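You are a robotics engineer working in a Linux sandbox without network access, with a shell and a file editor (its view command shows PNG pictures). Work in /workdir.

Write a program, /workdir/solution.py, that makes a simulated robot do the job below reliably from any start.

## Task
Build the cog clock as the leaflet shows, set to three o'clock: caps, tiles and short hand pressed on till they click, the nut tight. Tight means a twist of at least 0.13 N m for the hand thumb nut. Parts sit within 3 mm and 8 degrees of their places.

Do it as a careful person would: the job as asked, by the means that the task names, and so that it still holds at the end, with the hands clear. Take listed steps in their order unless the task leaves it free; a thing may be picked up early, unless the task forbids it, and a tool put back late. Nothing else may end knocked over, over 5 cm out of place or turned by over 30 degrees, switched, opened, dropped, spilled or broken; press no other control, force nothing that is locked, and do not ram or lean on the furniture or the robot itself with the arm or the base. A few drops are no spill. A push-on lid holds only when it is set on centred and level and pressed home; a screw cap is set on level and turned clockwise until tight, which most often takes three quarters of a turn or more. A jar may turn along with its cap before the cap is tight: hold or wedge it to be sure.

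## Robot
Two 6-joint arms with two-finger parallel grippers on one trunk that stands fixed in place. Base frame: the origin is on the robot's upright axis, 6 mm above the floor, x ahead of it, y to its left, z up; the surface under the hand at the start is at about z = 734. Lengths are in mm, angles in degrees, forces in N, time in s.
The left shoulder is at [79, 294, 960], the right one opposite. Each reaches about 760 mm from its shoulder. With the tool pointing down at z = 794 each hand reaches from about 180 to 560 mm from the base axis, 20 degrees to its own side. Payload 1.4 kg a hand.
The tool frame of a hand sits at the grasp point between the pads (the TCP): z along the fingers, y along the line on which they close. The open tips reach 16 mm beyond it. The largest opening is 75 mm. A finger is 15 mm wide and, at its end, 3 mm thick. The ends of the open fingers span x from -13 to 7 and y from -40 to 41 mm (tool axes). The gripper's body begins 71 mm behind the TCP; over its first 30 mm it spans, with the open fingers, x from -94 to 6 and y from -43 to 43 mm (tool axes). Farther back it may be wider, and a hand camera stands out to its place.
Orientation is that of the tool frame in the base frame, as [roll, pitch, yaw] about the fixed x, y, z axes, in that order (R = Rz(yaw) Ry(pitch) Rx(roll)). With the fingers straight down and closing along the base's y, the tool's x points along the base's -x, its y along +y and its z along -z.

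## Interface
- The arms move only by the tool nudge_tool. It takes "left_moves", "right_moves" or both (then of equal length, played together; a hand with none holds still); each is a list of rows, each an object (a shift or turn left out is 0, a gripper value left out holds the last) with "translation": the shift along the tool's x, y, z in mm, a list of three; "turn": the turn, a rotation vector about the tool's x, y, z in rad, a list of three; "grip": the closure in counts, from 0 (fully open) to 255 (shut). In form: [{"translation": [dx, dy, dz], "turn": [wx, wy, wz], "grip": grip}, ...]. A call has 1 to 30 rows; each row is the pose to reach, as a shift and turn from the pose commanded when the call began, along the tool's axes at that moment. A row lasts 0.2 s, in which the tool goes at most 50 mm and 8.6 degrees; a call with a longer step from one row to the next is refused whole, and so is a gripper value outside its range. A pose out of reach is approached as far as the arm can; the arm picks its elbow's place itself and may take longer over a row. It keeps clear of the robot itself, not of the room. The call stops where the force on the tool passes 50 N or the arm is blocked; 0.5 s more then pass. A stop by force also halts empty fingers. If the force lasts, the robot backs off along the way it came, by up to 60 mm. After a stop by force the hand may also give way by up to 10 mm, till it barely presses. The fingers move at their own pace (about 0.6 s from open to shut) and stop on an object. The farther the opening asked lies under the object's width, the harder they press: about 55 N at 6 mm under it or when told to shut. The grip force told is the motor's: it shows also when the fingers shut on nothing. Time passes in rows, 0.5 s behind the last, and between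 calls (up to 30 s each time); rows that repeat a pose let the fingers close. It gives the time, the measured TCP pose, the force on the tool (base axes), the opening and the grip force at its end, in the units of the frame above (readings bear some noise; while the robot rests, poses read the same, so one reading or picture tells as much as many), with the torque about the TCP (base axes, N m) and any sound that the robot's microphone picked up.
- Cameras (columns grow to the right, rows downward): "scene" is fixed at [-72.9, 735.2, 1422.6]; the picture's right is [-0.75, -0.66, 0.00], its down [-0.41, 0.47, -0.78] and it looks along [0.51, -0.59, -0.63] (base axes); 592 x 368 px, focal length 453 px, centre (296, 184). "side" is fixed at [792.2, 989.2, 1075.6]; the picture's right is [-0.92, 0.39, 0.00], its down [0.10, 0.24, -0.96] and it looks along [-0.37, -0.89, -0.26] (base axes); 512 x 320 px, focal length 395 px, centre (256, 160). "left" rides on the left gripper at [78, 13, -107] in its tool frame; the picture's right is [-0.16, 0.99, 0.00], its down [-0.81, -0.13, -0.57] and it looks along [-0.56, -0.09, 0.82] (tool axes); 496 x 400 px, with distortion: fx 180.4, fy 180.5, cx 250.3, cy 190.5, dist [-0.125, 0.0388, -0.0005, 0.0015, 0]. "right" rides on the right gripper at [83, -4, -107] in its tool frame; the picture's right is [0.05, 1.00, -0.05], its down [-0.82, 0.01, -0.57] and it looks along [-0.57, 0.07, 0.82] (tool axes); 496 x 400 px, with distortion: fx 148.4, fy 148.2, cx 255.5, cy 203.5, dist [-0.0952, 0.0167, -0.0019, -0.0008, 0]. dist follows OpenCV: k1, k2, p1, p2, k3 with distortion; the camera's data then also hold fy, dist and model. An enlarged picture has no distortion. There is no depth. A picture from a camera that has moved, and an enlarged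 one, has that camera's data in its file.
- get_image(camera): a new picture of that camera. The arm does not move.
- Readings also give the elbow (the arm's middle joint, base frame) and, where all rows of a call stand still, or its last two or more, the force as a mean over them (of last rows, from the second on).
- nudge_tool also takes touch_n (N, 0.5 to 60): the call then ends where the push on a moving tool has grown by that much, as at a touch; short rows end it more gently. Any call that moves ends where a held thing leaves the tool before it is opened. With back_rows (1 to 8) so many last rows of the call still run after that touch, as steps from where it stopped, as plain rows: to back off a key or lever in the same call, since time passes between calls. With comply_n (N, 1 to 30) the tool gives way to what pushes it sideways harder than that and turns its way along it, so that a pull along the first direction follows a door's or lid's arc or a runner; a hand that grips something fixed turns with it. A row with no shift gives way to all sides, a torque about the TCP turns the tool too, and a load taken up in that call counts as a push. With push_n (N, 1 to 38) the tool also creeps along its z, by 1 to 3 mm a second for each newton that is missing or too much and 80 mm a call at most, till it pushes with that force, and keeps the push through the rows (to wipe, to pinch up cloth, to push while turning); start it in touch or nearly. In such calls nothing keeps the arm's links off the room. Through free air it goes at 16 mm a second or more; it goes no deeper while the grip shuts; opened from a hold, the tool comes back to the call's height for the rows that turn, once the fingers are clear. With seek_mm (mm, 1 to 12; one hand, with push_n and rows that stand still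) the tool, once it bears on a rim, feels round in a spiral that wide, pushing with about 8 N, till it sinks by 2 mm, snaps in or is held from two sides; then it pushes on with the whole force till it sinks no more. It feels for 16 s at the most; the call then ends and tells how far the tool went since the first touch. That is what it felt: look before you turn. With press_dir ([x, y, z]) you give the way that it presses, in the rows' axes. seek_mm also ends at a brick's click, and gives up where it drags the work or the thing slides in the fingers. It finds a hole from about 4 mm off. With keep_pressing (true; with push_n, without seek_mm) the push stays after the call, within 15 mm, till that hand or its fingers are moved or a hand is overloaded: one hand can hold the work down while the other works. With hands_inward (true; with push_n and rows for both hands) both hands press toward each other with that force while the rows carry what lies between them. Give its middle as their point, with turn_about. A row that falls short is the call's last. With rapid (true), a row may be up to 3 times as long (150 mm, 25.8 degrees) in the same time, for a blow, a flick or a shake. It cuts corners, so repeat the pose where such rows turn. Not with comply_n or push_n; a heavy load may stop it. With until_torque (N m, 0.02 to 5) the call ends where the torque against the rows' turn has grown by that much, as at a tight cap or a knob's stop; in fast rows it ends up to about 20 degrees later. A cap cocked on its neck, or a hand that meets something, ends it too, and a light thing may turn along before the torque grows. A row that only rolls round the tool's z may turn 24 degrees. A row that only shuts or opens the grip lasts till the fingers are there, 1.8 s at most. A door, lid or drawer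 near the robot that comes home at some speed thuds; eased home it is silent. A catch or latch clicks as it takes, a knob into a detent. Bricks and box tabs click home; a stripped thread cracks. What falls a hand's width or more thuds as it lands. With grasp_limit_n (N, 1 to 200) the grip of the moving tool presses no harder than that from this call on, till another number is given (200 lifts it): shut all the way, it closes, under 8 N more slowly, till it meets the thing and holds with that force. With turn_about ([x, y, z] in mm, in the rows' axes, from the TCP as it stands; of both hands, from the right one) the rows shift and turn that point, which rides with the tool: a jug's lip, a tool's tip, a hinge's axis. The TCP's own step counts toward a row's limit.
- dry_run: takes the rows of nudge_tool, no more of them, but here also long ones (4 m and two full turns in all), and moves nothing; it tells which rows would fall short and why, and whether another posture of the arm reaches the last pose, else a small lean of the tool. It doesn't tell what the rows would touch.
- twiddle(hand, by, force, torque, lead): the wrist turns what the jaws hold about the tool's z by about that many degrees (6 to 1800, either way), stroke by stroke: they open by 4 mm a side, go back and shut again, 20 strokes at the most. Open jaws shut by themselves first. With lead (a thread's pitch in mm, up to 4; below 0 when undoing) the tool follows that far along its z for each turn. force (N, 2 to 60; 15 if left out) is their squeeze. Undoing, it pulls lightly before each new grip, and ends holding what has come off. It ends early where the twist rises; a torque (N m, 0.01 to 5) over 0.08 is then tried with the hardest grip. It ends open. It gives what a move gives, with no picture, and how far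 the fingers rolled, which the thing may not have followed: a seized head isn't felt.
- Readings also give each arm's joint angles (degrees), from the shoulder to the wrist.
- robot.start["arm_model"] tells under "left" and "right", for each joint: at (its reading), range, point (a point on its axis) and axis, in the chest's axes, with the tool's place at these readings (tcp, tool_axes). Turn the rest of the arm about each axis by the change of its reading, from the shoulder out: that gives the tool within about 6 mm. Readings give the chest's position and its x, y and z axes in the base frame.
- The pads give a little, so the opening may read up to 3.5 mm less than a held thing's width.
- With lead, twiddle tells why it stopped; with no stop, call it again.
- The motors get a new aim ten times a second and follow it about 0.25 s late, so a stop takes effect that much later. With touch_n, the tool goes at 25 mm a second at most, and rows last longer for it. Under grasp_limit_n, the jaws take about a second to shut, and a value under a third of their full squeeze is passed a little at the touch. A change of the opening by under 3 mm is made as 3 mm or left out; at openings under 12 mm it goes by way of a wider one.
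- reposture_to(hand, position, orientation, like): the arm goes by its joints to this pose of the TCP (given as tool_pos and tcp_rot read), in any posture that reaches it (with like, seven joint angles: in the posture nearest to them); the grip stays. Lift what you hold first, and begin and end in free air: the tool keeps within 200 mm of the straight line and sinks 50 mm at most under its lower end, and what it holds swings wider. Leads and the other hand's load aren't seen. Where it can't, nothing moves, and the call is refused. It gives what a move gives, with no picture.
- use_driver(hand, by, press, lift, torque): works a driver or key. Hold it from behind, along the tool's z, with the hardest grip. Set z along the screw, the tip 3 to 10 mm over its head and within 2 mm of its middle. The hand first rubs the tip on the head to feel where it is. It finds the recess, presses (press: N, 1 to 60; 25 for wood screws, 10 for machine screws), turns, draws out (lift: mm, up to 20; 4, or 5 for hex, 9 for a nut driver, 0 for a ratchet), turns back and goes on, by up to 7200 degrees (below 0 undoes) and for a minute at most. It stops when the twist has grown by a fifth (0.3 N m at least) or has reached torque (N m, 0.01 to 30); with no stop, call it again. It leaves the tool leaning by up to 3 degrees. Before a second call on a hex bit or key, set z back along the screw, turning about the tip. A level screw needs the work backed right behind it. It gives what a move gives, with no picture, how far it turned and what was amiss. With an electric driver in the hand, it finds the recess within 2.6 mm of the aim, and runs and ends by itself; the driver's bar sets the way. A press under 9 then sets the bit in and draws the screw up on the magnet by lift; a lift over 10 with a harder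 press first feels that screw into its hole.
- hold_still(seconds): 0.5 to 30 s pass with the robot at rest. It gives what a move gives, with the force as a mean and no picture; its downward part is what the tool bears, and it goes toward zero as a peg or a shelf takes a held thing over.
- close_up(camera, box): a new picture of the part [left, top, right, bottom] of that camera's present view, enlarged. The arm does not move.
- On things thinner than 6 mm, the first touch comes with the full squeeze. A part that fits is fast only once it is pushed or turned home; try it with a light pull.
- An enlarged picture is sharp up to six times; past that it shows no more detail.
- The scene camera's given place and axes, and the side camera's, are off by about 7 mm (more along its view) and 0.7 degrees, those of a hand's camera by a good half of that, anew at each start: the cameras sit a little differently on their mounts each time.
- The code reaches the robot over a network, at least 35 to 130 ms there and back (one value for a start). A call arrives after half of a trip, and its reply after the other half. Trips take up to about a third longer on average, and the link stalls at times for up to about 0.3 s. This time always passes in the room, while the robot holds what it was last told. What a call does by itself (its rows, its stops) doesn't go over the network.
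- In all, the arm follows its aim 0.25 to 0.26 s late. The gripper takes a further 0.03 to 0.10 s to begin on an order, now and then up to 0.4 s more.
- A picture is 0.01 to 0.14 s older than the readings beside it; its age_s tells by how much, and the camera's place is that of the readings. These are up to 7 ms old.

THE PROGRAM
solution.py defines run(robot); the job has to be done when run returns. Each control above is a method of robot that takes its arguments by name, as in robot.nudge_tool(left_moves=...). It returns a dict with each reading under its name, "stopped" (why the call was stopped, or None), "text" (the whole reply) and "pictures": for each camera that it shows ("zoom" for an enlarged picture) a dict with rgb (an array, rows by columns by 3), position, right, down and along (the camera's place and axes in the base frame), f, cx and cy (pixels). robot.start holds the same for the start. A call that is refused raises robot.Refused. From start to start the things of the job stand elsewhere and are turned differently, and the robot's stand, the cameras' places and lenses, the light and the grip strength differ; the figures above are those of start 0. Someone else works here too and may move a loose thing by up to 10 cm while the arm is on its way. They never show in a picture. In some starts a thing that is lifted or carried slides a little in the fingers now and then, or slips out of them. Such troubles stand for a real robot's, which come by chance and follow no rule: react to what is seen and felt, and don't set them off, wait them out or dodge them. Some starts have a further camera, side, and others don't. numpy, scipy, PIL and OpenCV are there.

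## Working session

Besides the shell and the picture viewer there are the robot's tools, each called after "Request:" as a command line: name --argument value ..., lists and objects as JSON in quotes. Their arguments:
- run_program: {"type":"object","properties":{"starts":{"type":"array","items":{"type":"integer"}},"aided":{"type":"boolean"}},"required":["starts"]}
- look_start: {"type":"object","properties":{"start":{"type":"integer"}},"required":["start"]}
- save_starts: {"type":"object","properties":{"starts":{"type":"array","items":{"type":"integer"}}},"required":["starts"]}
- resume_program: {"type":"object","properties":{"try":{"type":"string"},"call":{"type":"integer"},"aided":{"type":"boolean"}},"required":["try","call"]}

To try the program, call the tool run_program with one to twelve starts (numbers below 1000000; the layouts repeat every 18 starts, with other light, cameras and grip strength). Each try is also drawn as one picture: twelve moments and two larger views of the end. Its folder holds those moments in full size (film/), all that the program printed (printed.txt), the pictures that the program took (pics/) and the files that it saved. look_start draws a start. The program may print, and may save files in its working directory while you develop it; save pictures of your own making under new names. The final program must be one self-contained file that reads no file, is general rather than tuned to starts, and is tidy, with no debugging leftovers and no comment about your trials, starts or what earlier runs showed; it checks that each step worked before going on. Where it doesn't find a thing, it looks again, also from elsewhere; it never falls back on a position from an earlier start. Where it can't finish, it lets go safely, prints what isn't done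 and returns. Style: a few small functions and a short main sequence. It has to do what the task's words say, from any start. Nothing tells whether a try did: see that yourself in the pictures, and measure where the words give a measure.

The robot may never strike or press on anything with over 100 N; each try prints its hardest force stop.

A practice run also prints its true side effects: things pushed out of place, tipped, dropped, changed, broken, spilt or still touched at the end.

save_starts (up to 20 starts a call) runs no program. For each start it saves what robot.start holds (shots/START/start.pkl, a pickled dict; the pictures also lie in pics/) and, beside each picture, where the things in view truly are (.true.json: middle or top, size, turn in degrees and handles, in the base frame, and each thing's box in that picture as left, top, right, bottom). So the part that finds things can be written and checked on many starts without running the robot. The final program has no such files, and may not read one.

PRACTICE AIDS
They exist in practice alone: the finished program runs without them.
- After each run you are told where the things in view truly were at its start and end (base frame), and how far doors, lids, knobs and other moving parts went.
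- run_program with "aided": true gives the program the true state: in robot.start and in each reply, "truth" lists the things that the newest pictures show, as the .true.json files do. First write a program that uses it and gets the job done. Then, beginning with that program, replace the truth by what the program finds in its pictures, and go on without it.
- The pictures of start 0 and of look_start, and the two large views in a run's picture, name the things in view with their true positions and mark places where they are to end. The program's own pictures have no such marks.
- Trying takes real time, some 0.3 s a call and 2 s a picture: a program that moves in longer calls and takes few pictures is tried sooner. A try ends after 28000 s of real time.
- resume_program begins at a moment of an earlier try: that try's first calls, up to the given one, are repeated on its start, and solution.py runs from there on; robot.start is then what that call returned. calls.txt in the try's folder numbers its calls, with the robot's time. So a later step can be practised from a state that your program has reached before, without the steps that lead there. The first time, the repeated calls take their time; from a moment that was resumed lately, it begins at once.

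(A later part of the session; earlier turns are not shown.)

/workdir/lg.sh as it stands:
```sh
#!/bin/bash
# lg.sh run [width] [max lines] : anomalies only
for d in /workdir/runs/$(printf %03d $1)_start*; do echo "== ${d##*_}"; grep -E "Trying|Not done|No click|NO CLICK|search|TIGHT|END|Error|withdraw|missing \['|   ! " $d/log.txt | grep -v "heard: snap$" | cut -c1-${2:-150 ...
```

Request:
run_program --starts '[90,91,92,93,94,95,97,98,100,101,104,107]'

```text
start 90: the program ran to its end; ended at 1039 s after 636 calls; force stops 0; side effects: none; picture: runs/055_start90/film.png
truly, at the start (base frame, mm): copper cog wheel middle [356.0, 362.0, 751.0], turned 98.0 degrees; silver cog wheel middle [398.0, 511.0, 751.0], turned 24.0 degrees; teal cog wheel middle [601.0, 396.0, 751.0], turned 64.0 degrees; gold cog wheel middle [353.0, 183.0, 751.0], turned -18.0 degrees; red cog wheel middle [336.0, 463.0, 751.0], turned 99.0 degrees; blue cog wheel middle [609.0, 528.0, 751.0], turned -113.0 degrees; long clock hand middle [700.0, 146.0, 738.0], turned -111.0 degrees; arbor cap middle [568.0, -163.0, 751.0], turned 42.0 degrees; arbor cap middle [373.0, -29.0, 751.0], turned -169.0 degrees; arbor cap middle [450.0, -207.0, 751.0], turned -81.0 degrees; number twelve tile middle [516.0, 4.0, 750.0], turned -74.0 degrees; number three tile middle [380.0, -74.0, 750.0], turned 6.0 degrees; number six tile middle [347.0, 65.0, 744.0], turned -94.0 degrees; number nine tile middle [533.0, -199.0, 750.0], turned 155.0 degrees; short clock hand middle [415.0, -123.0, 750.0], turned 162.0 degrees; hand thumb nut middle [531.0, -45.0, 750.0], turned -170.0 degrees
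truly, at the end (base frame, mm): copper cog wheel middle [527.0, 219.0, 780.0], turned 81.0 degrees; silver cog wheel middle [532.0, 133.0, 780.0], turned -21.0 degrees; teal cog wheel middle [456.0, 171.0, 780.0], turned 48.0 degrees; gold cog wheel middle [554.0, 177.0, 793.0], turned -14.0 degrees; red cog wheel middle [478.0, 216.0, 793.0], turned 61.0 degrees; blue cog wheel middle [483.0, 130.0, 793.0], turned -158.0 degrees; long clock hand middle [494.0, 456.0, 749.0], turned 2.0 degrees; arbor cap middle [554.0, 177.0, 805.0], turned 101.0 degrees; arbor cap middle [478.0, 216.0, 805.0], turned -135.0 degrees; arbor cap middle [483.0, 130.0, 805.0], turned -25.0 degrees; number twelve tile middle [602.0, 180.0, 778.0], turned -86.0 degrees; number three tile middle [511.0, 77.0, 778.0], turned -86.0 degrees; number six tile middle [408.0, 168.0, 778.0], turned -87.0 degrees; number nine tile middle [499.0, 271.0, 778.0], turned -87.0 degrees; short clock hand middle [506.0, 152.0, 817.0], turned -86.0 degrees; hand thumb nut middle [532.0, -45.0, 750.0], turned -170.0 degrees

start 91: the program ran to its end; ended at 1077 s after 809 calls; force stops 0; side effects: none; picture: runs/055_start91/film.png
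truly, at the start (base frame, mm): copper cog wheel middle [555.0, 480.0, 750.0], turned 67.0 degrees; silver cog wheel middle [358.0, 378.0, 750.0], turned -29.0 degrees; teal cog wheel middle [702.0, 428.0, 740.0], turned 158.0 degrees; gold cog wheel middle [320.0, 505.0, 750.0], turned 158.0 degrees; red cog wheel middle [417.0, 476.0, 750.0], turned 46.0 degrees; blue cog wheel middle [483.0, 378.0, 750.0], turned 83.0 degrees; long clock hand middle [632.0, 18.0, 749.0], turned -45.0 degrees; arbor cap middle [471.0, 7.0, 750.0], turned -25.0 degrees; number twelve tile middle [404.0, -194.0, 749.0], turned -70.0 degrees; number three tile middle [371.0, -112.0, 749.0], turned -18.0 degrees; number six tile middle [526.0, -6.0, 749.0], turned 125.0 degrees; number nine tile middle [490.0, -159.0, 749.0], turned 141.0 degrees; short clock hand middle [333.0, -34.0, 738.0], turned -78.0 degrees; hand thumb nut middle [347.0, 122.0, 749.0], turned 161.0 degrees; clock panel middle [500.0, 167.0, 788.0], turned -85.0 degrees; clock board middle [486.0, 166.0, 739.0], turned -85.0 degrees
truly, at the end (base frame, mm): copper cog wheel middle [510.0, 209.0, 777.0], turned 41.0 degrees; silver cog wheel middle [517.0, 129.0, 777.0], turned -67.0 degrees; teal cog wheel middle [444.0, 163.0, 777.0], turned 126.0 degrees; gold cog wheel middle [537.0, 171.0, 789.0], turned 103.0 degrees; red cog wheel middle [464.0, 205.0, 789.0], turned 4.0 degrees; blue cog wheel middle [471.0, 125.0, 789.0], turned 46.0 degrees; long clock hand middle [523.0, 170.0, 821.0], turned 5.0 degrees; arbor cap middle [537.0, 171.0, 800.0], turned -12.0 degrees; arbor cap middle [464.0, 205.0, 800.0], turned -66.0 degrees; arbor cap middle [471.0, 125.0, 800.0], turned 157.0 degrees; number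 twelve tile middle [581.0, 175.0, 776.0], turned -85.0 degrees; number three tile middle [499.0, 76.0, 776.0], turned -85.0 degrees; number six tile middle [400.0, 159.0, 776.0], turned -85.0 degrees; number nine tile middle [482.0, 258.0, 776.0], turned -85.0 degrees; short clock hand middle [492.0, 147.0, 812.0], turned -85.0 degrees; hand thumb nut middle [491.0, 167.0, 829.0], turned 110.0 degrees

start 92: the program ran to its end; ended at 1344 s after 881 calls; force stops 0; side effects: none; picture: runs/055_start92/film.png
truly, at the start (base frame, mm): copper cog wheel middle [353.0, 133.0, 746.0], turned -133.0 degrees; silver cog wheel middle [484.0, 184.0, 748.0], turned -42.0 degrees; teal cog wheel middle [669.0, 233.0, 748.0], turned 143.0 degrees; gold cog wheel middle [404.0, 323.0, 748.0], turned 48.0 degrees; red cog wheel middle [503.0, 276.0, 748.0], turned -160.0 degrees; blue cog wheel middle [581.0, 226.0, 748.0], turned -72.0 degrees; long clock hand middle [677.0, -288.0, 746.0], turned -104.0 degrees; arbor cap middle [449.0, -298.0, 747.0], turned 0.0 degrees; arbor cap middle [565.0, -368.0, 747.0], turned -88.0 degrees; arbor cap middle [381.0, -110.0, 747.0], turned 69.0 degrees; number twelve tile middle [398.0, -287.0, 747.0], turned 51.0 degrees; number three tile middle [556.0, -414.0, 736.0], turned 116.0 degrees; number six tile middle [387.0, -161.0, 747.0], turned -32.0 degrees; number nine tile middle [385.0, -39.0, 747.0], turned 145.0 degrees; short clock hand middle [513.0, -244.0, 746.0], turned 91.0 degrees; hand thumb nut middle [508.0, -309.0, 747.0], turned 172.0 degrees
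truly, at the end (base frame, mm): copper cog wheel middle [572.0, 13.0, 776.0], turned -39.0 degrees; silver cog wheel middle [578.0, -70.0, 776.0], turned -82.0 degrees; teal cog wheel middle [503.0, -33.0, 776.0], turned 111.0 degrees; gold cog wheel middle [599.0, -27.0, 788.0], turned 24.0 degrees; red cog wheel middle [524.0, 10.0, 788.0], turned 177.0 degrees; blue cog wheel middle [529.0, -73.0, 788.0], turned -116.0 degrees; long clock hand middle [584.0, -29.0, 820.0], turned 3.0 degrees; arbor cap middle [529.0, -73.0, 799.0], turned 27.0 degrees; arbor cap middle [525.0, 10.0, 799.0], turned -53.0 degrees; arbor cap middle [599.0, -28.0, 799.0], turned 66.0 degrees; number twelve tile middle [645.0, -25.0, 774.0], turned -86.0 degrees; number three tile middle [556.0, -125.0, 774.0], turned -87.0 degrees; number six tile middle [457.0, -35.0, 774.0], turned -87.0 degrees; number nine tile middle [546.0, 64.0, 774.0], turned -87.0 degrees; short clock hand middle [552.0, -51.0, 812.0], turned -87.0 degrees; hand thumb nut middle [551.0, -30.0, 829.0], turned -13.0 degrees

start 93: the program ran to its end; ended at 1120 s after 818 calls; force stops 0; side effects: none; picture: runs/055_start93/film.png
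truly, at the start (base frame, mm): copper cog wheel middle [438.0, 325.0, 754.0], turned 136.0 degrees; silver cog wheel middle [294.0, 285.0, 754.0], turned -150.0 degrees; teal cog wheel middle [603.0, 313.0, 751.0], turned 140.0 degrees; gold cog wheel middle [349.0, 363.0, 754.0], turned -172.0 degrees; red cog wheel middle [279.0, 415.0, 754.0], turned 87.0 degrees; blue cog wheel middle [505.0, 454.0, 754.0], turned -122.0 degrees; long clock hand middle [625.0, 91.0, 742.0], turned -78.0 degrees; arbor cap middle [300.0, -101.0, 754.0], turned 22.0 degrees; arbor cap middle [276.0, 79.0, 743.0], turned 24.0 degrees; arbor cap middle [322.0, -165.0, 754.0], turned 63.0 degrees; number twelve tile middle [438.0, -249.0, 748.0], turned 118.0 degrees; number three tile middle [326.0, -215.0, 753.0], turned 33.0 degrees; number six tile middle [310.0, -69.0, 753.0], turned 83.0 degrees; number nine tile middle [272.0, 28.0, 743.0], turned 11.0 degrees; short clock hand middle [411.0, -69.0, 753.0], turned -102.0 degrees; hand thumb nut middle [467.0, -136.0, 753.0], turned -20.0 degrees
truly, at the end (base frame, mm): copper cog wheel middle [466.0, 164.0, 781.0], turned 109.0 degrees; silver cog wheel middle [468.0, 84.0, 781.0], turned -147.0 degrees; teal cog wheel middle [398.0, 123.0, 781.0], turned 109.0 degrees; gold cog wheel middle [490.0, 125.0, 793.0], turned 157.0 degrees; red cog wheel middle [420.0, 163.0, 793.0], turned 4.0 degrees; blue cog wheel middle [422.0, 83.0, 793.0], turned -167.0 degrees; long clock hand middle [476.0, 125.0, 824.0], turned 1.0 degrees; arbor cap middle [420.0, 163.0, 804.0], turned 58.0 degrees; arbor cap middle [490.0, 125.0, 804.0], turned -70.0 degrees; arbor cap middle [422.0, 83.0, 804.0], turned 94.0 degrees; number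 twelve tile middle [534.0, 126.0, 779.0], turned -89.0 degrees; number three tile middle [446.0, 33.0, 779.0], turned -88.0 degrees; number six tile middle [353.0, 122.0, 779.0], turned -89.0 degrees; number nine tile middle [442.0, 214.0, 779.0], turned -89.0 degrees; short clock hand middle [444.0, 103.0, 816.0], turned -89.0 degrees; hand thumb nut middle [444.0, 124.0, 832.0], turned 9.0 degrees

start 94: the program ran to its end; ended at 1198 s after 811 calls; force stops 0; side effects: none; picture: runs/055_start94/film.png
truly, at the start (base frame, mm): copper cog wheel middle [284.0, 198.0, 759.0], turned -7.0 degrees; silver cog wheel middle [461.0, 314.0, 760.0], turned -56.0 degrees; teal cog wheel middle [576.0, 401.0, 757.0], turned -21.0 degrees; gold cog wheel middle [431.0, 240.0, 760.0], turned 98.0 degrees; red cog wheel middle [433.0, 422.0, 756.0], turned 88.0 degrees; blue cog wheel middle [534.0, 305.0, 760.0], turned 34.0 degrees; long clock hand middle [507.0, -265.0, 758.0], turned -23.0 degrees; arbor cap middle [382.0, -219.0, 759.0], turned 50.0 degrees; arbor cap middle [267.0, -160.0, 759.0], turned -123.0 degrees; arbor cap middle [272.0, 47.0, 759.0], turned -126.0 degrees; number twelve tile middle [286.0, 87.0, 759.0], turned -51.0 degrees; number three tile middle [284.0, -268.0, 759.0], turned 143.0 degrees; number six tile middle [412.0, -324.0, 754.0], turned 82.0 degrees; number nine tile middle [354.0, -102.0, 759.0], turned 109.0 degrees; short clock hand middle [317.0, -314.0, 758.0], turned -80.0 degrees; hand thumb nut middle [257.0, -223.0, 759.0], turned 139.0 degrees
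truly, at the end (base frame, mm): copper cog wheel middle [464.0, 88.0, 788.0], turned 28.0 degrees; silver cog wheel middle [451.0, 4.0, 788.0], turned -98.0 degrees; teal cog wheel middle [385.0, 56.0, 788.0], turned -98.0 degrees; gold cog wheel middle [482.0, 42.0, 801.0], turned 70.0 degrees; red cog wheel middle [415.0, 95.0, 801.0], turned -2.0 degrees; blue cog wheel middle [403.0, 11.0, 801.0], turned -15.0 degrees; long clock hand middle [468.0, 44.0, 834.0], turned -10.0 degrees; arbor cap middle [415.0, 95.0, 813.0], turned 79.0 degrees; arbor cap middle [403.0, 11.0, 813.0], turned -106.0 degrees; arbor cap middle [482.0, 42.0, 813.0], turned -115.0 degrees; number twelve tile middle [529.0, 35.0, 786.0], turned -98.0 degrees; number three tile middle [419.0, -46.0, 786.0], turned -99.0 degrees; number six tile middle [338.0, 64.0, 786.0], turned -99.0 degrees; number nine tile middle [448.0, 145.0, 786.0], turned -99.0 degrees; short clock hand middle [430.0, 28.0, 825.0], turned -98.0 degrees; hand thumb nut middle [433.0, 49.0, 843.0], turned 139.0 degrees

start 95: the program ran to its end; ended at 1230 s after 864 calls; force stops 1, the hardest at 50 N; side effects: none; picture: runs/055_start95/film.png
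truly, at the start (base frame, mm): copper cog wheel middle [253.0, 161.0, 760.0], turned 84.0 degrees; silver cog wheel middle [457.0, 330.0, 764.0], turned -25.0 degrees; teal cog wheel middle [615.0, 230.0, 753.0], turned -37.0 degrees; gold cog wheel middle [265.0, 232.0, 761.0], turned -6.0 degrees; red cog wheel middle [318.0, 299.0, 764.0], turned -94.0 degrees; blue cog wheel middle [439.0, 215.0, 764.0], turned -19.0 degrees; long clock hand middle [555.0, -276.0, 759.0], turned 6.0 degrees; arbor cap middle [303.0, -324.0, 764.0], turned -131.0 degrees; arbor cap middle [255.0, -162.0, 764.0], turned -170.0 degrees; arbor cap middle [345.0, -339.0, 764.0], turned -2.0 degrees; number twelve tile middle [219.0, -359.0, 756.0], turned 103.0 degrees; number three tile middle [307.0, -249.0, 763.0], turned 180.0 degrees; number six tile middle [263.0, -210.0, 763.0], turned 95.0 degrees; number nine tile middle [336.0, -279.0, 763.0], turned 174.0 degrees; short clock hand middle [352.0, -166.0, 763.0], turned -5.0 degrees; hand thumb nut middle [254.0, -289.0, 763.0], turned -8.0 degrees
truly, at the end (base frame, mm): copper cog wheel middle [432.0, 24.0, 791.0], turned 176.0 degrees; silver cog wheel middle [425.0, -56.0, 791.0], turned -76.0 degrees; teal cog wheel middle [359.0, -10.0, 791.0], turned -76.0 degrees; gold cog wheel middle [451.0, -18.0, 803.0], turned 122.0 degrees; red cog wheel middle [386.0, 28.0, 803.0], turned -113.0 degrees; blue cog wheel middle [379.0, -52.0, 803.0], turned -46.0 degrees; long clock hand middle [438.0, -17.0, 834.0], turned -6.0 degrees; arbor cap middle [379.0, -52.0, 814.0], turned -123.0 degrees; arbor cap middle [451.0, -18.0, 814.0], turned 168.0 degrees; arbor cap middle [385.0, 28.0, 814.0], turned 43.0 degrees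; number twelve tile middle [496.0, -22.0, 790.0], turned -95.0 degrees; number three tile middle [397.0, -105.0, 790.0], turned -95.0 degrees; number six tile middle [314.0, -6.0, 790.0], turned -95.0 degrees; number nine tile middle [413.0, 77.0, 790.0], turned -95.0 degrees; short clock hand middle [403.0, -35.0, 826.0], turned -95.0 degrees; hand thumb nut middle [405.0, -14.0, 843.0], turned -54.0 degrees

start 97: the program ran to its end; ended at 1027 s after 750 calls; force stops 0; side effects: none; picture: runs/055_start97/film.png
truly, at the start (base frame, mm): copper cog wheel middle [235.0, 265.0, 761.0], turned -108.0 degrees; silver cog wheel middle [375.0, 286.0, 761.0], turned 164.0 degrees; teal cog wheel middle [442.0, 445.0, 761.0], turned -84.0 degrees; gold cog wheel middle [486.0, 293.0, 761.0], turned 132.0 degrees; red cog wheel middle [215.0, 358.0, 761.0], turned 94.0 degrees; blue cog wheel middle [336.0, 436.0, 761.0], turned 55.0 degrees; long clock hand middle [507.0, -121.0, 759.0], turned -140.0 degrees; arbor cap middle [414.0, -297.0, 750.0], turned 163.0 degrees; arbor cap middle [255.0, 13.0, 760.0], turned -59.0 degrees; arbor cap middle [258.0, -106.0, 750.0], turned 91.0 degrees; number twelve tile middle [296.0, -222.0, 760.0], turned 86.0 degrees; number three tile middle [431.0, -246.0, 760.0], turned -14.0 degrees; number six tile middle [319.0, -278.0, 760.0], turned 147.0 degrees; number nine tile middle [356.0, -135.0, 760.0], turned 156.0 degrees; short clock hand middle [297.0, -142.0, 759.0], turned -6.0 degrees; hand thumb nut middle [397.0, -127.0, 760.0], turned -145.0 degrees
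truly, at the end (base frame, mm): copper cog wheel middle [428.0, 144.0, 788.0], turned -55.0 degrees; silver cog wheel middle [434.0, 62.0, 788.0], turned 131.0 degrees; teal cog wheel middle [360.0, 97.0, 788.0], turned -146.0 degrees; gold cog wheel middle [455.0, 105.0, 801.0], turned 107.0 degrees; red cog wheel middle [380.0, 140.0, 801.0], turned 58.0 degrees; blue cog wheel middle [387.0, 58.0, 801.0], turned -13.0 degrees; long clock hand middle [441.0, 104.0, 833.0], turned 4.0 degrees; arbor cap middle [387.0, 58.0, 812.0], turned -150.0 degrees; arbor cap middle [455.0, 105.0, 812.0], turned -12.0 degrees; arbor cap middle [380.0, 140.0, 812.0], turned -139.0 degrees; number twelve tile middle [500.0, 109.0, 787.0], turned -85.0 degrees; number three tile middle [415.0, 8.0, 787.0], turned -86.0 degrees; number six tile middle [314.0, 93.0, 787.0], turned -85.0 degrees; number nine tile middle [399.0, 194.0, 787.0], turned -85.0 degrees; short clock hand middle [409.0, 80.0, 824.0], turned -85.0 degrees; hand thumb nut middle [407.0, 101.0, 841.0], turned 30.0 degrees

start 98: the program ran to its end; ended at 1368 s after 904 calls; force stops 0; side effects: none; picture: runs/055_start98/film.png
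truly, at the start (base frame, mm): copper cog wheel middle [344.0, 132.0, 744.0], turned 7.0 degrees; silver cog wheel middle [574.0, 438.0, 748.0], turned 150.0 degrees; teal cog wheel middle [644.0, 267.0, 748.0], turned 64.0 degrees; gold cog wheel middle [502.0, 251.0, 748.0], turned -104.0 degrees; red cog wheel middle [382.0, 320.0, 748.0], turned -104.0 degrees; blue cog wheel middle [587.0, 371.0, 748.0], turned 142.0 degrees; long clock hand middle [677.0, -134.0, 749.0], turned -167.0 degrees; arbor cap middle [642.0, -235.0, 748.0], turned 170.0 degrees; arbor cap middle [390.0, -55.0, 748.0], turned -114.0 degrees; number twelve tile middle [443.0, -252.0, 747.0], turned 114.0 degrees; number three tile middle [551.0, -110.0, 747.0], turned 116.0 degrees; number six tile middle [594.0, -305.0, 741.0], turned 21.0 degrees; number nine tile middle [509.0, -146.0, 747.0], turned -6.0 degrees; short clock hand middle [379.0, -148.0, 747.0], turned 151.0 degrees; hand thumb nut middle [490.0, -203.0, 747.0], turned -37.0 degrees; clock panel middle [530.0, 81.0, 787.0], turned -84.0 degrees
truly, at the end (base frame, mm): copper cog wheel middle [540.0, 125.0, 776.0], turned 41.0 degrees; silver cog wheel middle [547.0, 41.0, 776.0], turned 107.0 degrees; teal cog wheel middle [471.0, 76.0, 776.0], turned 31.0 degrees; gold cog wheel middle [568.0, 85.0, 789.0], turned -127.0 degrees; red cog wheel middle [492.0, 120.0, 789.0], turned -127.0 degrees; blue cog wheel middle [499.0, 37.0, 789.0], turned 102.0 degrees; long clock hand middle [554.0, 84.0, 821.0], turned 5.0 degrees; arbor cap middle [499.0, 36.0, 800.0], turned 171.0 degrees; arbor cap middle [492.0, 120.0, 800.0], turned -140.0 degrees; arbor cap middle [568.0, 85.0, 800.0], turned -92.0 degrees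; number twelve tile middle [614.0, 89.0, 775.0], turned -85.0 degrees; number three tile middle [528.0, -14.0, 775.0], turned -85.0 degrees; number six tile middle [425.0, 72.0, 775.0], turned -85.0 degrees; number nine tile middle [511.0, 175.0, 775.0], turned -85.0 degrees; short clock hand middle [521.0, 59.0, 813.0], turned -85.0 degrees; hand thumb nut middle [520.0, 80.0, 830.0], turned 136.0 degrees

start 100: the program ran to its end; ended at 1104 s after 813 calls; force stops 0; side effects: none; picture: runs/055_start100/film.png
truly, at the start (base frame, mm): copper cog wheel middle [267.0, 153.0, 762.0], turned -8.0 degrees; silver cog wheel middle [331.0, 320.0, 766.0], turned 178.0 degrees; teal cog wheel middle [389.0, 267.0, 766.0], turned 89.0 degrees; gold cog wheel middle [432.0, 329.0, 766.0], turned -73.0 degrees; red cog wheel middle [506.0, 198.0, 766.0], turned 105.0 degrees; blue cog wheel middle [523.0, 336.0, 766.0], turned -96.0 degrees; long clock hand middle [597.0, -213.0, 754.0], turned -99.0 degrees; arbor cap middle [232.0, -203.0, 755.0], turned -140.0 degrees; arbor cap middle [237.0, -129.0, 755.0], turned 106.0 degrees; arbor cap middle [320.0, -377.0, 755.0], turned 142.0 degrees; number twelve tile middle [253.0, -234.0, 765.0], turned 25.0 degrees; number three tile middle [305.0, -302.0, 765.0], turned 152.0 degrees; number six tile middle [449.0, -179.0, 765.0], turned 169.0 degrees; number nine tile middle [268.0, -321.0, 765.0], turned -75.0 degrees; short clock hand middle [339.0, -234.0, 765.0], turned 164.0 degrees; clock panel middle [436.0, -11.0, 804.0], turned -96.0 degrees
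truly, at the end (base frame, mm): copper cog wheel middle [453.0, 30.0, 793.0], turned 40.0 degrees; silver cog wheel middle [442.0, -51.0, 793.0], turned 124.0 degrees; teal cog wheel middle [378.0, -1.0, 793.0], turned 47.0 degrees; gold cog wheel middle [471.0, -14.0, 806.0], turned -115.0 degrees; red cog wheel middle [406.0, 36.0, 806.0], turned 82.0 degrees; blue cog wheel middle [396.0, -45.0, 806.0], turned -152.0 degrees; long clock hand middle [457.0, -12.0, 837.0], turned -9.0 degrees; arbor cap middle [407.0, 36.0, 817.0], turned -16.0 degrees; arbor cap middle [471.0, -14.0, 817.0], turned -124.0 degrees; arbor cap middle [396.0, -45.0, 817.0], turned -106.0 degrees; number twelve tile middle [516.0, -20.0, 792.0], turned -98.0 degrees; number three tile middle [412.0, -99.0, 792.0], turned -98.0 degrees; number six tile middle [333.0, 5.0, 792.0], turned -98.0 degrees; number nine tile middle [437.0, 84.0, 792.0], turned -97.0 degrees; short clock hand middle [422.0, -28.0, 829.0], turned -98.0 degrees; hand thumb nut middle [424.0, -8.0, 845.0], turned 179.0 degrees

start 101: the program ran to its end; ended at 1238 s after 874 calls; force stops 0; side effects: none; picture: runs/055_start101/film.png
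truly, at the start (base frame, mm): copper cog wheel middle [563.0, 444.0, 753.0], turned 103.0 degrees; silver cog wheel middle [492.0, 388.0, 753.0], turned -83.0 degrees; teal cog wheel middle [349.0, 289.0, 753.0], turned -80.0 degrees; gold cog wheel middle [394.0, 490.0, 749.0], turned -44.0 degrees; red cog wheel middle [337.0, 208.0, 748.0], turned -41.0 degrees; blue cog wheel middle [606.0, 335.0, 753.0], turned 82.0 degrees; long clock hand middle [630.0, 0.0, 751.0], turned -127.0 degrees; arbor cap middle [487.0, -77.0, 753.0], turned 45.0 degrees; arbor cap middle [382.0, -118.0, 742.0], turned -136.0 degrees; arbor cap middle [385.0, 90.0, 753.0], turned -125.0 degrees; number twelve tile middle [464.0, -97.0, 752.0], turned 142.0 degrees; number three tile middle [538.0, -59.0, 752.0], turned 65.0 degrees; number six tile middle [474.0, -260.0, 741.0], turned 174.0 degrees; number nine tile middle [401.0, -264.0, 741.0], turned 99.0 degrees; short clock hand middle [585.0, -236.0, 741.0], turned 174.0 degrees; hand thumb nut middle [632.0, -156.0, 752.0], turned 152.0 degrees
truly, at the end (base frame, mm): copper cog wheel middle [546.0, 180.0, 781.0], turned 66.0 degrees; silver cog wheel middle [554.0, 97.0, 781.0], turned -114.0 degrees; teal cog wheel middle [478.0, 131.0, 781.0], turned -94.0 degrees; gold cog wheel middle [574.0, 141.0, 794.0], turned -134.0 degrees; red cog wheel middle [498.0, 175.0, 794.0], turned -34.0 degrees; blue cog wheel middle [506.0, 92.0, 794.0], turned 43.0 degrees; long clock hand middle [560.0, 139.0, 826.0], turned 5.0 degrees; arbor cap middle [497.0, 175.0, 805.0], turned 89.0 degrees; arbor cap middle [506.0, 91.0, 805.0], turned -165.0 degrees; arbor cap middle [574.0, 141.0, 805.0], turned -121.0 degrees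; number twelve tile middle [620.0, 146.0, 780.0], turned -84.0 degrees; number three tile middle [536.0, 41.0, 780.0], turned -85.0 degrees; number six tile middle [431.0, 126.0, 780.0], turned -84.0 degrees; number nine tile middle [516.0, 230.0, 780.0], turned -84.0 degrees; short clock hand middle [528.0, 114.0, 818.0], turned -84.0 degrees; hand thumb nut middle [526.0, 136.0, 835.0], turned 153.0 degrees

start 104: the program ran to its end; ended at 1174 s after 795 calls; force stops 0; side effects: none; picture: runs/055_start104/film.png
truly, at the start (base frame, mm): copper cog wheel middle [516.0, 353.0, 765.0], turned -136.0 degrees; silver cog wheel middle [411.0, 388.0, 765.0], turned -19.0 degrees; teal cog wheel middle [705.0, 320.0, 761.0], turned -27.0 degrees; gold cog wheel middle [643.0, 397.0, 765.0], turned 110.0 degrees; red cog wheel middle [407.0, 295.0, 765.0], turned 173.0 degrees; blue cog wheel middle [532.0, 450.0, 765.0], turned 79.0 degrees; long clock hand middle [685.0, -57.0, 763.0], turned 44.0 degrees; arbor cap middle [499.0, -92.0, 765.0], turned -91.0 degrees; arbor cap middle [364.0, -180.0, 755.0], turned -99.0 degrees; number twelve tile middle [429.0, -234.0, 764.0], turned -166.0 degrees; number three tile middle [435.0, -80.0, 764.0], turned -28.0 degrees; number six tile middle [419.0, -170.0, 764.0], turned -95.0 degrees; number nine tile middle [363.0, -243.0, 758.0], turned 100.0 degrees; short clock hand middle [364.0, -122.0, 764.0], turned 172.0 degrees; hand thumb nut middle [545.0, -67.0, 764.0], turned -179.0 degrees; clock panel middle [547.0, 125.0, 805.0], turned -90.0 degrees
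truly, at the end (base frame, mm): copper cog wheel middle [561.0, 168.0, 794.0], turned -156.0 degrees; silver cog wheel middle [560.0, 83.0, 794.0], turned -54.0 degrees; teal cog wheel middle [487.0, 126.0, 794.0], turned -66.0 degrees; gold cog wheel middle [585.0, 125.0, 807.0], turned 84.0 degrees; red cog wheel middle [512.0, 169.0, 807.0], turned 162.0 degrees; blue cog wheel middle [511.0, 84.0, 807.0], turned 36.0 degrees; long clock hand middle [570.0, 126.0, 840.0], turned 0.0 degrees; arbor cap middle [512.0, 169.0, 818.0], turned -59.0 degrees; arbor cap middle [585.0, 126.0, 818.0], turned -128.0 degrees; arbor cap middle [511.0, 84.0, 818.0], turned -133.0 degrees; number twelve tile middle [633.0, 125.0, 792.0], turned -91.0 degrees; number three tile middle [535.0, 30.0, 792.0], turned -90.0 degrees; number six tile middle [440.0, 127.0, 792.0], turned -91.0 degrees; number nine tile middle [537.0, 223.0, 792.0], turned -91.0 degrees; short clock hand middle [536.0, 104.0, 831.0], turned -90.0 degrees; hand thumb nut middle [536.0, 126.0, 849.0], turned -70.0 degrees

start 107: the program ran to its end; ended at 1166 s after 782 calls; force stops 0; side effects: none; picture: runs/055_start107/film.png
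truly, at the start (base frame, mm): copper cog wheel middle [407.0, 492.0, 755.0], turned -49.0 degrees; silver cog wheel middle [491.0, 409.0, 755.0], turned 37.0 degrees; teal cog wheel middle [678.0, 176.0, 744.0], turned -84.0 degrees; gold cog wheel middle [314.0, 172.0, 750.0], turned -172.0 degrees; red cog wheel middle [315.0, 441.0, 755.0], turned 92.0 degrees; blue cog wheel middle [348.0, 310.0, 755.0], turned 95.0 degrees; long clock hand middle [636.0, -12.0, 753.0], turned -54.0 degrees; arbor cap middle [349.0, -92.0, 743.0], turned 90.0 degrees; number twelve tile middle [454.0, -134.0, 754.0], turned 107.0 degrees; number three tile middle [425.0, 17.0, 754.0], turned -145.0 degrees; number six tile middle [406.0, -156.0, 754.0], turned -98.0 degrees; number nine tile middle [386.0, -75.0, 754.0], turned -37.0 degrees; short clock hand middle [503.0, -34.0, 753.0], turned -146.0 degrees; hand thumb nut middle [397.0, -203.0, 754.0], turned -71.0 degrees; clock panel middle [503.0, 163.0, 792.0], turned -84.0 degrees; clock board middle [489.0, 161.0, 744.0], turned -84.0 degrees
truly, at the end (base frame, mm): copper cog wheel middle [511.0, 207.0, 782.0], turned -84.0 degrees; silver cog wheel middle [518.0, 128.0, 782.0], turned -6.0 degrees; teal cog wheel middle [445.0, 162.0, 782.0], turned -67.0 degrees; gold cog wheel middle [537.0, 169.0, 794.0], turned -139.0 degrees; red cog wheel middle [465.0, 204.0, 794.0], turned 48.0 degrees; blue cog wheel middle [472.0, 124.0, 794.0], turned 65.0 degrees; long clock hand middle [524.0, 168.0, 824.0], turned 4.0 degrees; arbor cap middle [465.0, 203.0, 804.0], turned 115.0 degrees; arbor cap middle [472.0, 123.0, 804.0], turned 83.0 degrees; arbor cap middle [537.0, 170.0, 804.0], turned -149.0 degrees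; number twelve tile middle [582.0, 173.0, 780.0], turned -85.0 degrees; number three tile middle [499.0, 75.0, 780.0], turned -85.0 degrees; number six tile middle [401.0, 157.0, 780.0], turned -85.0 degrees; number nine tile middle [483.0, 256.0, 780.0], turned -85.0 degrees; short clock hand middle [493.0, 145.0, 816.0], turned -85.0 degrees; hand thumb nut middle [491.0, 165.0, 833.0], turned -175.0 degrees
```

```bash
cd /workdir && n=$(ls -d runs/*_start107 | tail -1 | cut -c6-8); echo $n; ./lg.sh $((10#$n)) 130 8
```

```text
055
== start100
 645 c451 p213  search short hand [ 352.2 -242.8  764.8]
1099 c812 p289 TIGHT 113 base 6 sd 1.9 -1 -4 0 -1 -5 -1 6 25 28 38 45 48 panel [-1.9 -3.2 -1. ]
1104 c813 p289 END real 1870 s, in calls 1583, cpu 132 rss 192 panel moved [-3.8 -3.1 -1.3]
== start101
 555 c386 p189  search tile III [542.7 -87.3 752.9]
1233 c873 p298 TIGHT 112 base 9 sd 2.2 2 0 -1 0 17 23 5 9 28 32 41 28 panel [-1.9 -0.1 -1.2]
1238 c874 p298 END real 2101 s, in calls 1778, cpu 165 rss 192 panel moved [-2.5 -7.3 -1. ]
== start104
 163 c112 p71 Trying again: the teal cog does not sit right in the fingers.
1169 c794 p274 TIGHT 122 base 7 sd 2.8 -4 -4 1 6 27 29 13 17 34 38 41 46 panel [-1.3  1.8 -0.1]
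1174 c795 p274 END real 2074 s, in calls 1735, cpu 168 rss 191 panel moved [-1.3 -1.6 -0.4]
== start107
1157 c775 p286    ! nudge_tool left hand out of reach, approached as far as the arm can: row 1 (row 1: the arm can't take that pos
1160 c779 p288 TIGHT 97 base 6 sd 2.4 1 0 2 1 0 7 14 19 32 33 37 46 panel [-3.9 -1.6 -1.2]
1166 c782 p288 END real 1990 s, in calls 1682, cpu 149 rss 191 panel moved [-4.2 -1.6 -1.4]
== start90
 160 c110 p72 surveyed [-380. -153.  378.  146.] missing ['tile VI']
 566 c367 p180  search tile VI None
 818 c505 p238 Trying again: the fingers have missed the long hand.
 818 c505 p238  search long hand [720.1 171.6 740.6]
 825 c510 p241  search long hand [719.6 169.6 741.1]
 834 c515 p244  search long hand [719.9 170.2 741.6]
   ... 22 more
1034 c633 p278 While withdrawing: the long hand is not in the fingers.
1039 c636 p278 END real 1696 s, in calls 1312, cpu 204 rss 192 panel moved [-0.  -0.4 -0.2]
== start91
1073 c808 p280 TIGHT 96 base 5 sd 2.3 -3 -2 1 4 16 7 1 19 25 32 17 35 panel [-3.2  0.5  0.2]
1077 c809 p280 END real 1902 s, in calls 1586, cpu 147 rss 193 panel moved [-1.7 -0.1 -0.1]
== start92
 279 c187 p100  search blue cog [588.6 236.5 745.1]
1338 c880 p307 TIGHT 116 base 10 sd 3.1 -2 -3 2 1 14 15 13 24 30 9 31 45 panel [1.6 3.1 0.3]
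1344 c881 p307 END real 2422 s, in calls 1942, cpu 312 rss 192 panel moved [ 6.2 15.5 -0.8]
== start93
1115 c817 p299 TIGHT 112 base 6 sd 2.4 0 6 25 11 7 31 40 29 16 8 35 41 panel [-1.2  1.4 -0.7]
1120 c818 p299 END real 1989 s, in calls 1666, cpu 148 rss 192 panel moved [-1.9 -2.4 -0.9]
== start94
 158 c112 p76 surveyed [-365. -159.  364.  148.] missing ['teal cog', 'tile VI', 'tile III', 'nut']
 158 c112 p76  search teal cog None
1193 c810 p321 TIGHT 104 base 5 sd 2.3 -4 -5 0 -2 -1 -3 0 9 32 45 46 51 panel [-3.   5.1 -3.3]
1198 c811 p321 END real 2083 s, in calls 1705, cpu 183 rss 193 panel moved [-3.7  2.1 -3.1]
== start95
 168 c124 p86 surveyed [-358. -154.  357.  141.] missing ['tile XII']
 552 c390 p208  search tile XII None
 571 c398 p213  search tile XII [ 217.1 -353.4  758.8]
 607 c418 p217    ! nudge_tool stopped in row 1 (right hand): the force on the tool passed its limit at 50 N (the readings are fro
 649 c439 p220  search tile XII [ 466.8 -273.1  773.8]
 687 c462 p225  search tile XII [ 327.5 -265.7  776.6]
   ... 2 more
1223 c861 p315 TIGHT 107 base 5 sd 2.0 -1 -1 -1 2 0 4 2 22 30 35 37 47 panel [-2.1 -4.8  0.1]
1230 c864 p315 END real 2002 s, in calls 1626, cpu 195 rss 193 panel moved [-3.3 -4.6  0.4]
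== start97
1023 c749 p274 TIGHT 115 base 6 sd 2.7 -5 0 4 0 3 4 3 9 37 40 45 54 panel [-6.   3.1 -2.7]
1027 c750 p274 END real 1778 s, in calls 1511, cpu 128 rss 193 panel moved [-7.3  2.4 -2.1]
== start98
 155 c118 p82 surveyed [-375. -156.  377.  144.] missing ['tile VI']
 482 c322 p182 Trying again: the cap at 8 does not go onto its pin.
 610 c403 p208  search tile VI None
 662 c428 p217  search tile VI [404.  -79.4 753.2]
 956 c589 p271  search long hand [ 711.8 -142.3  741.7]
 964 c594 p274  search long hand [ 708.6 -139.   743.3]
   ... 1 more
1362 c901 p334 TIGHT 100 base 7 sd 2.7 3 0 0 -3 0 0 12 24 25 36 42 49 panel [ 0.1 -4.  -0.5]
1368 c904 p334 END real 2361 s, in calls 1925, cpu 251 rss 193 panel moved [ 0.1 -0.3 -0.6]
```

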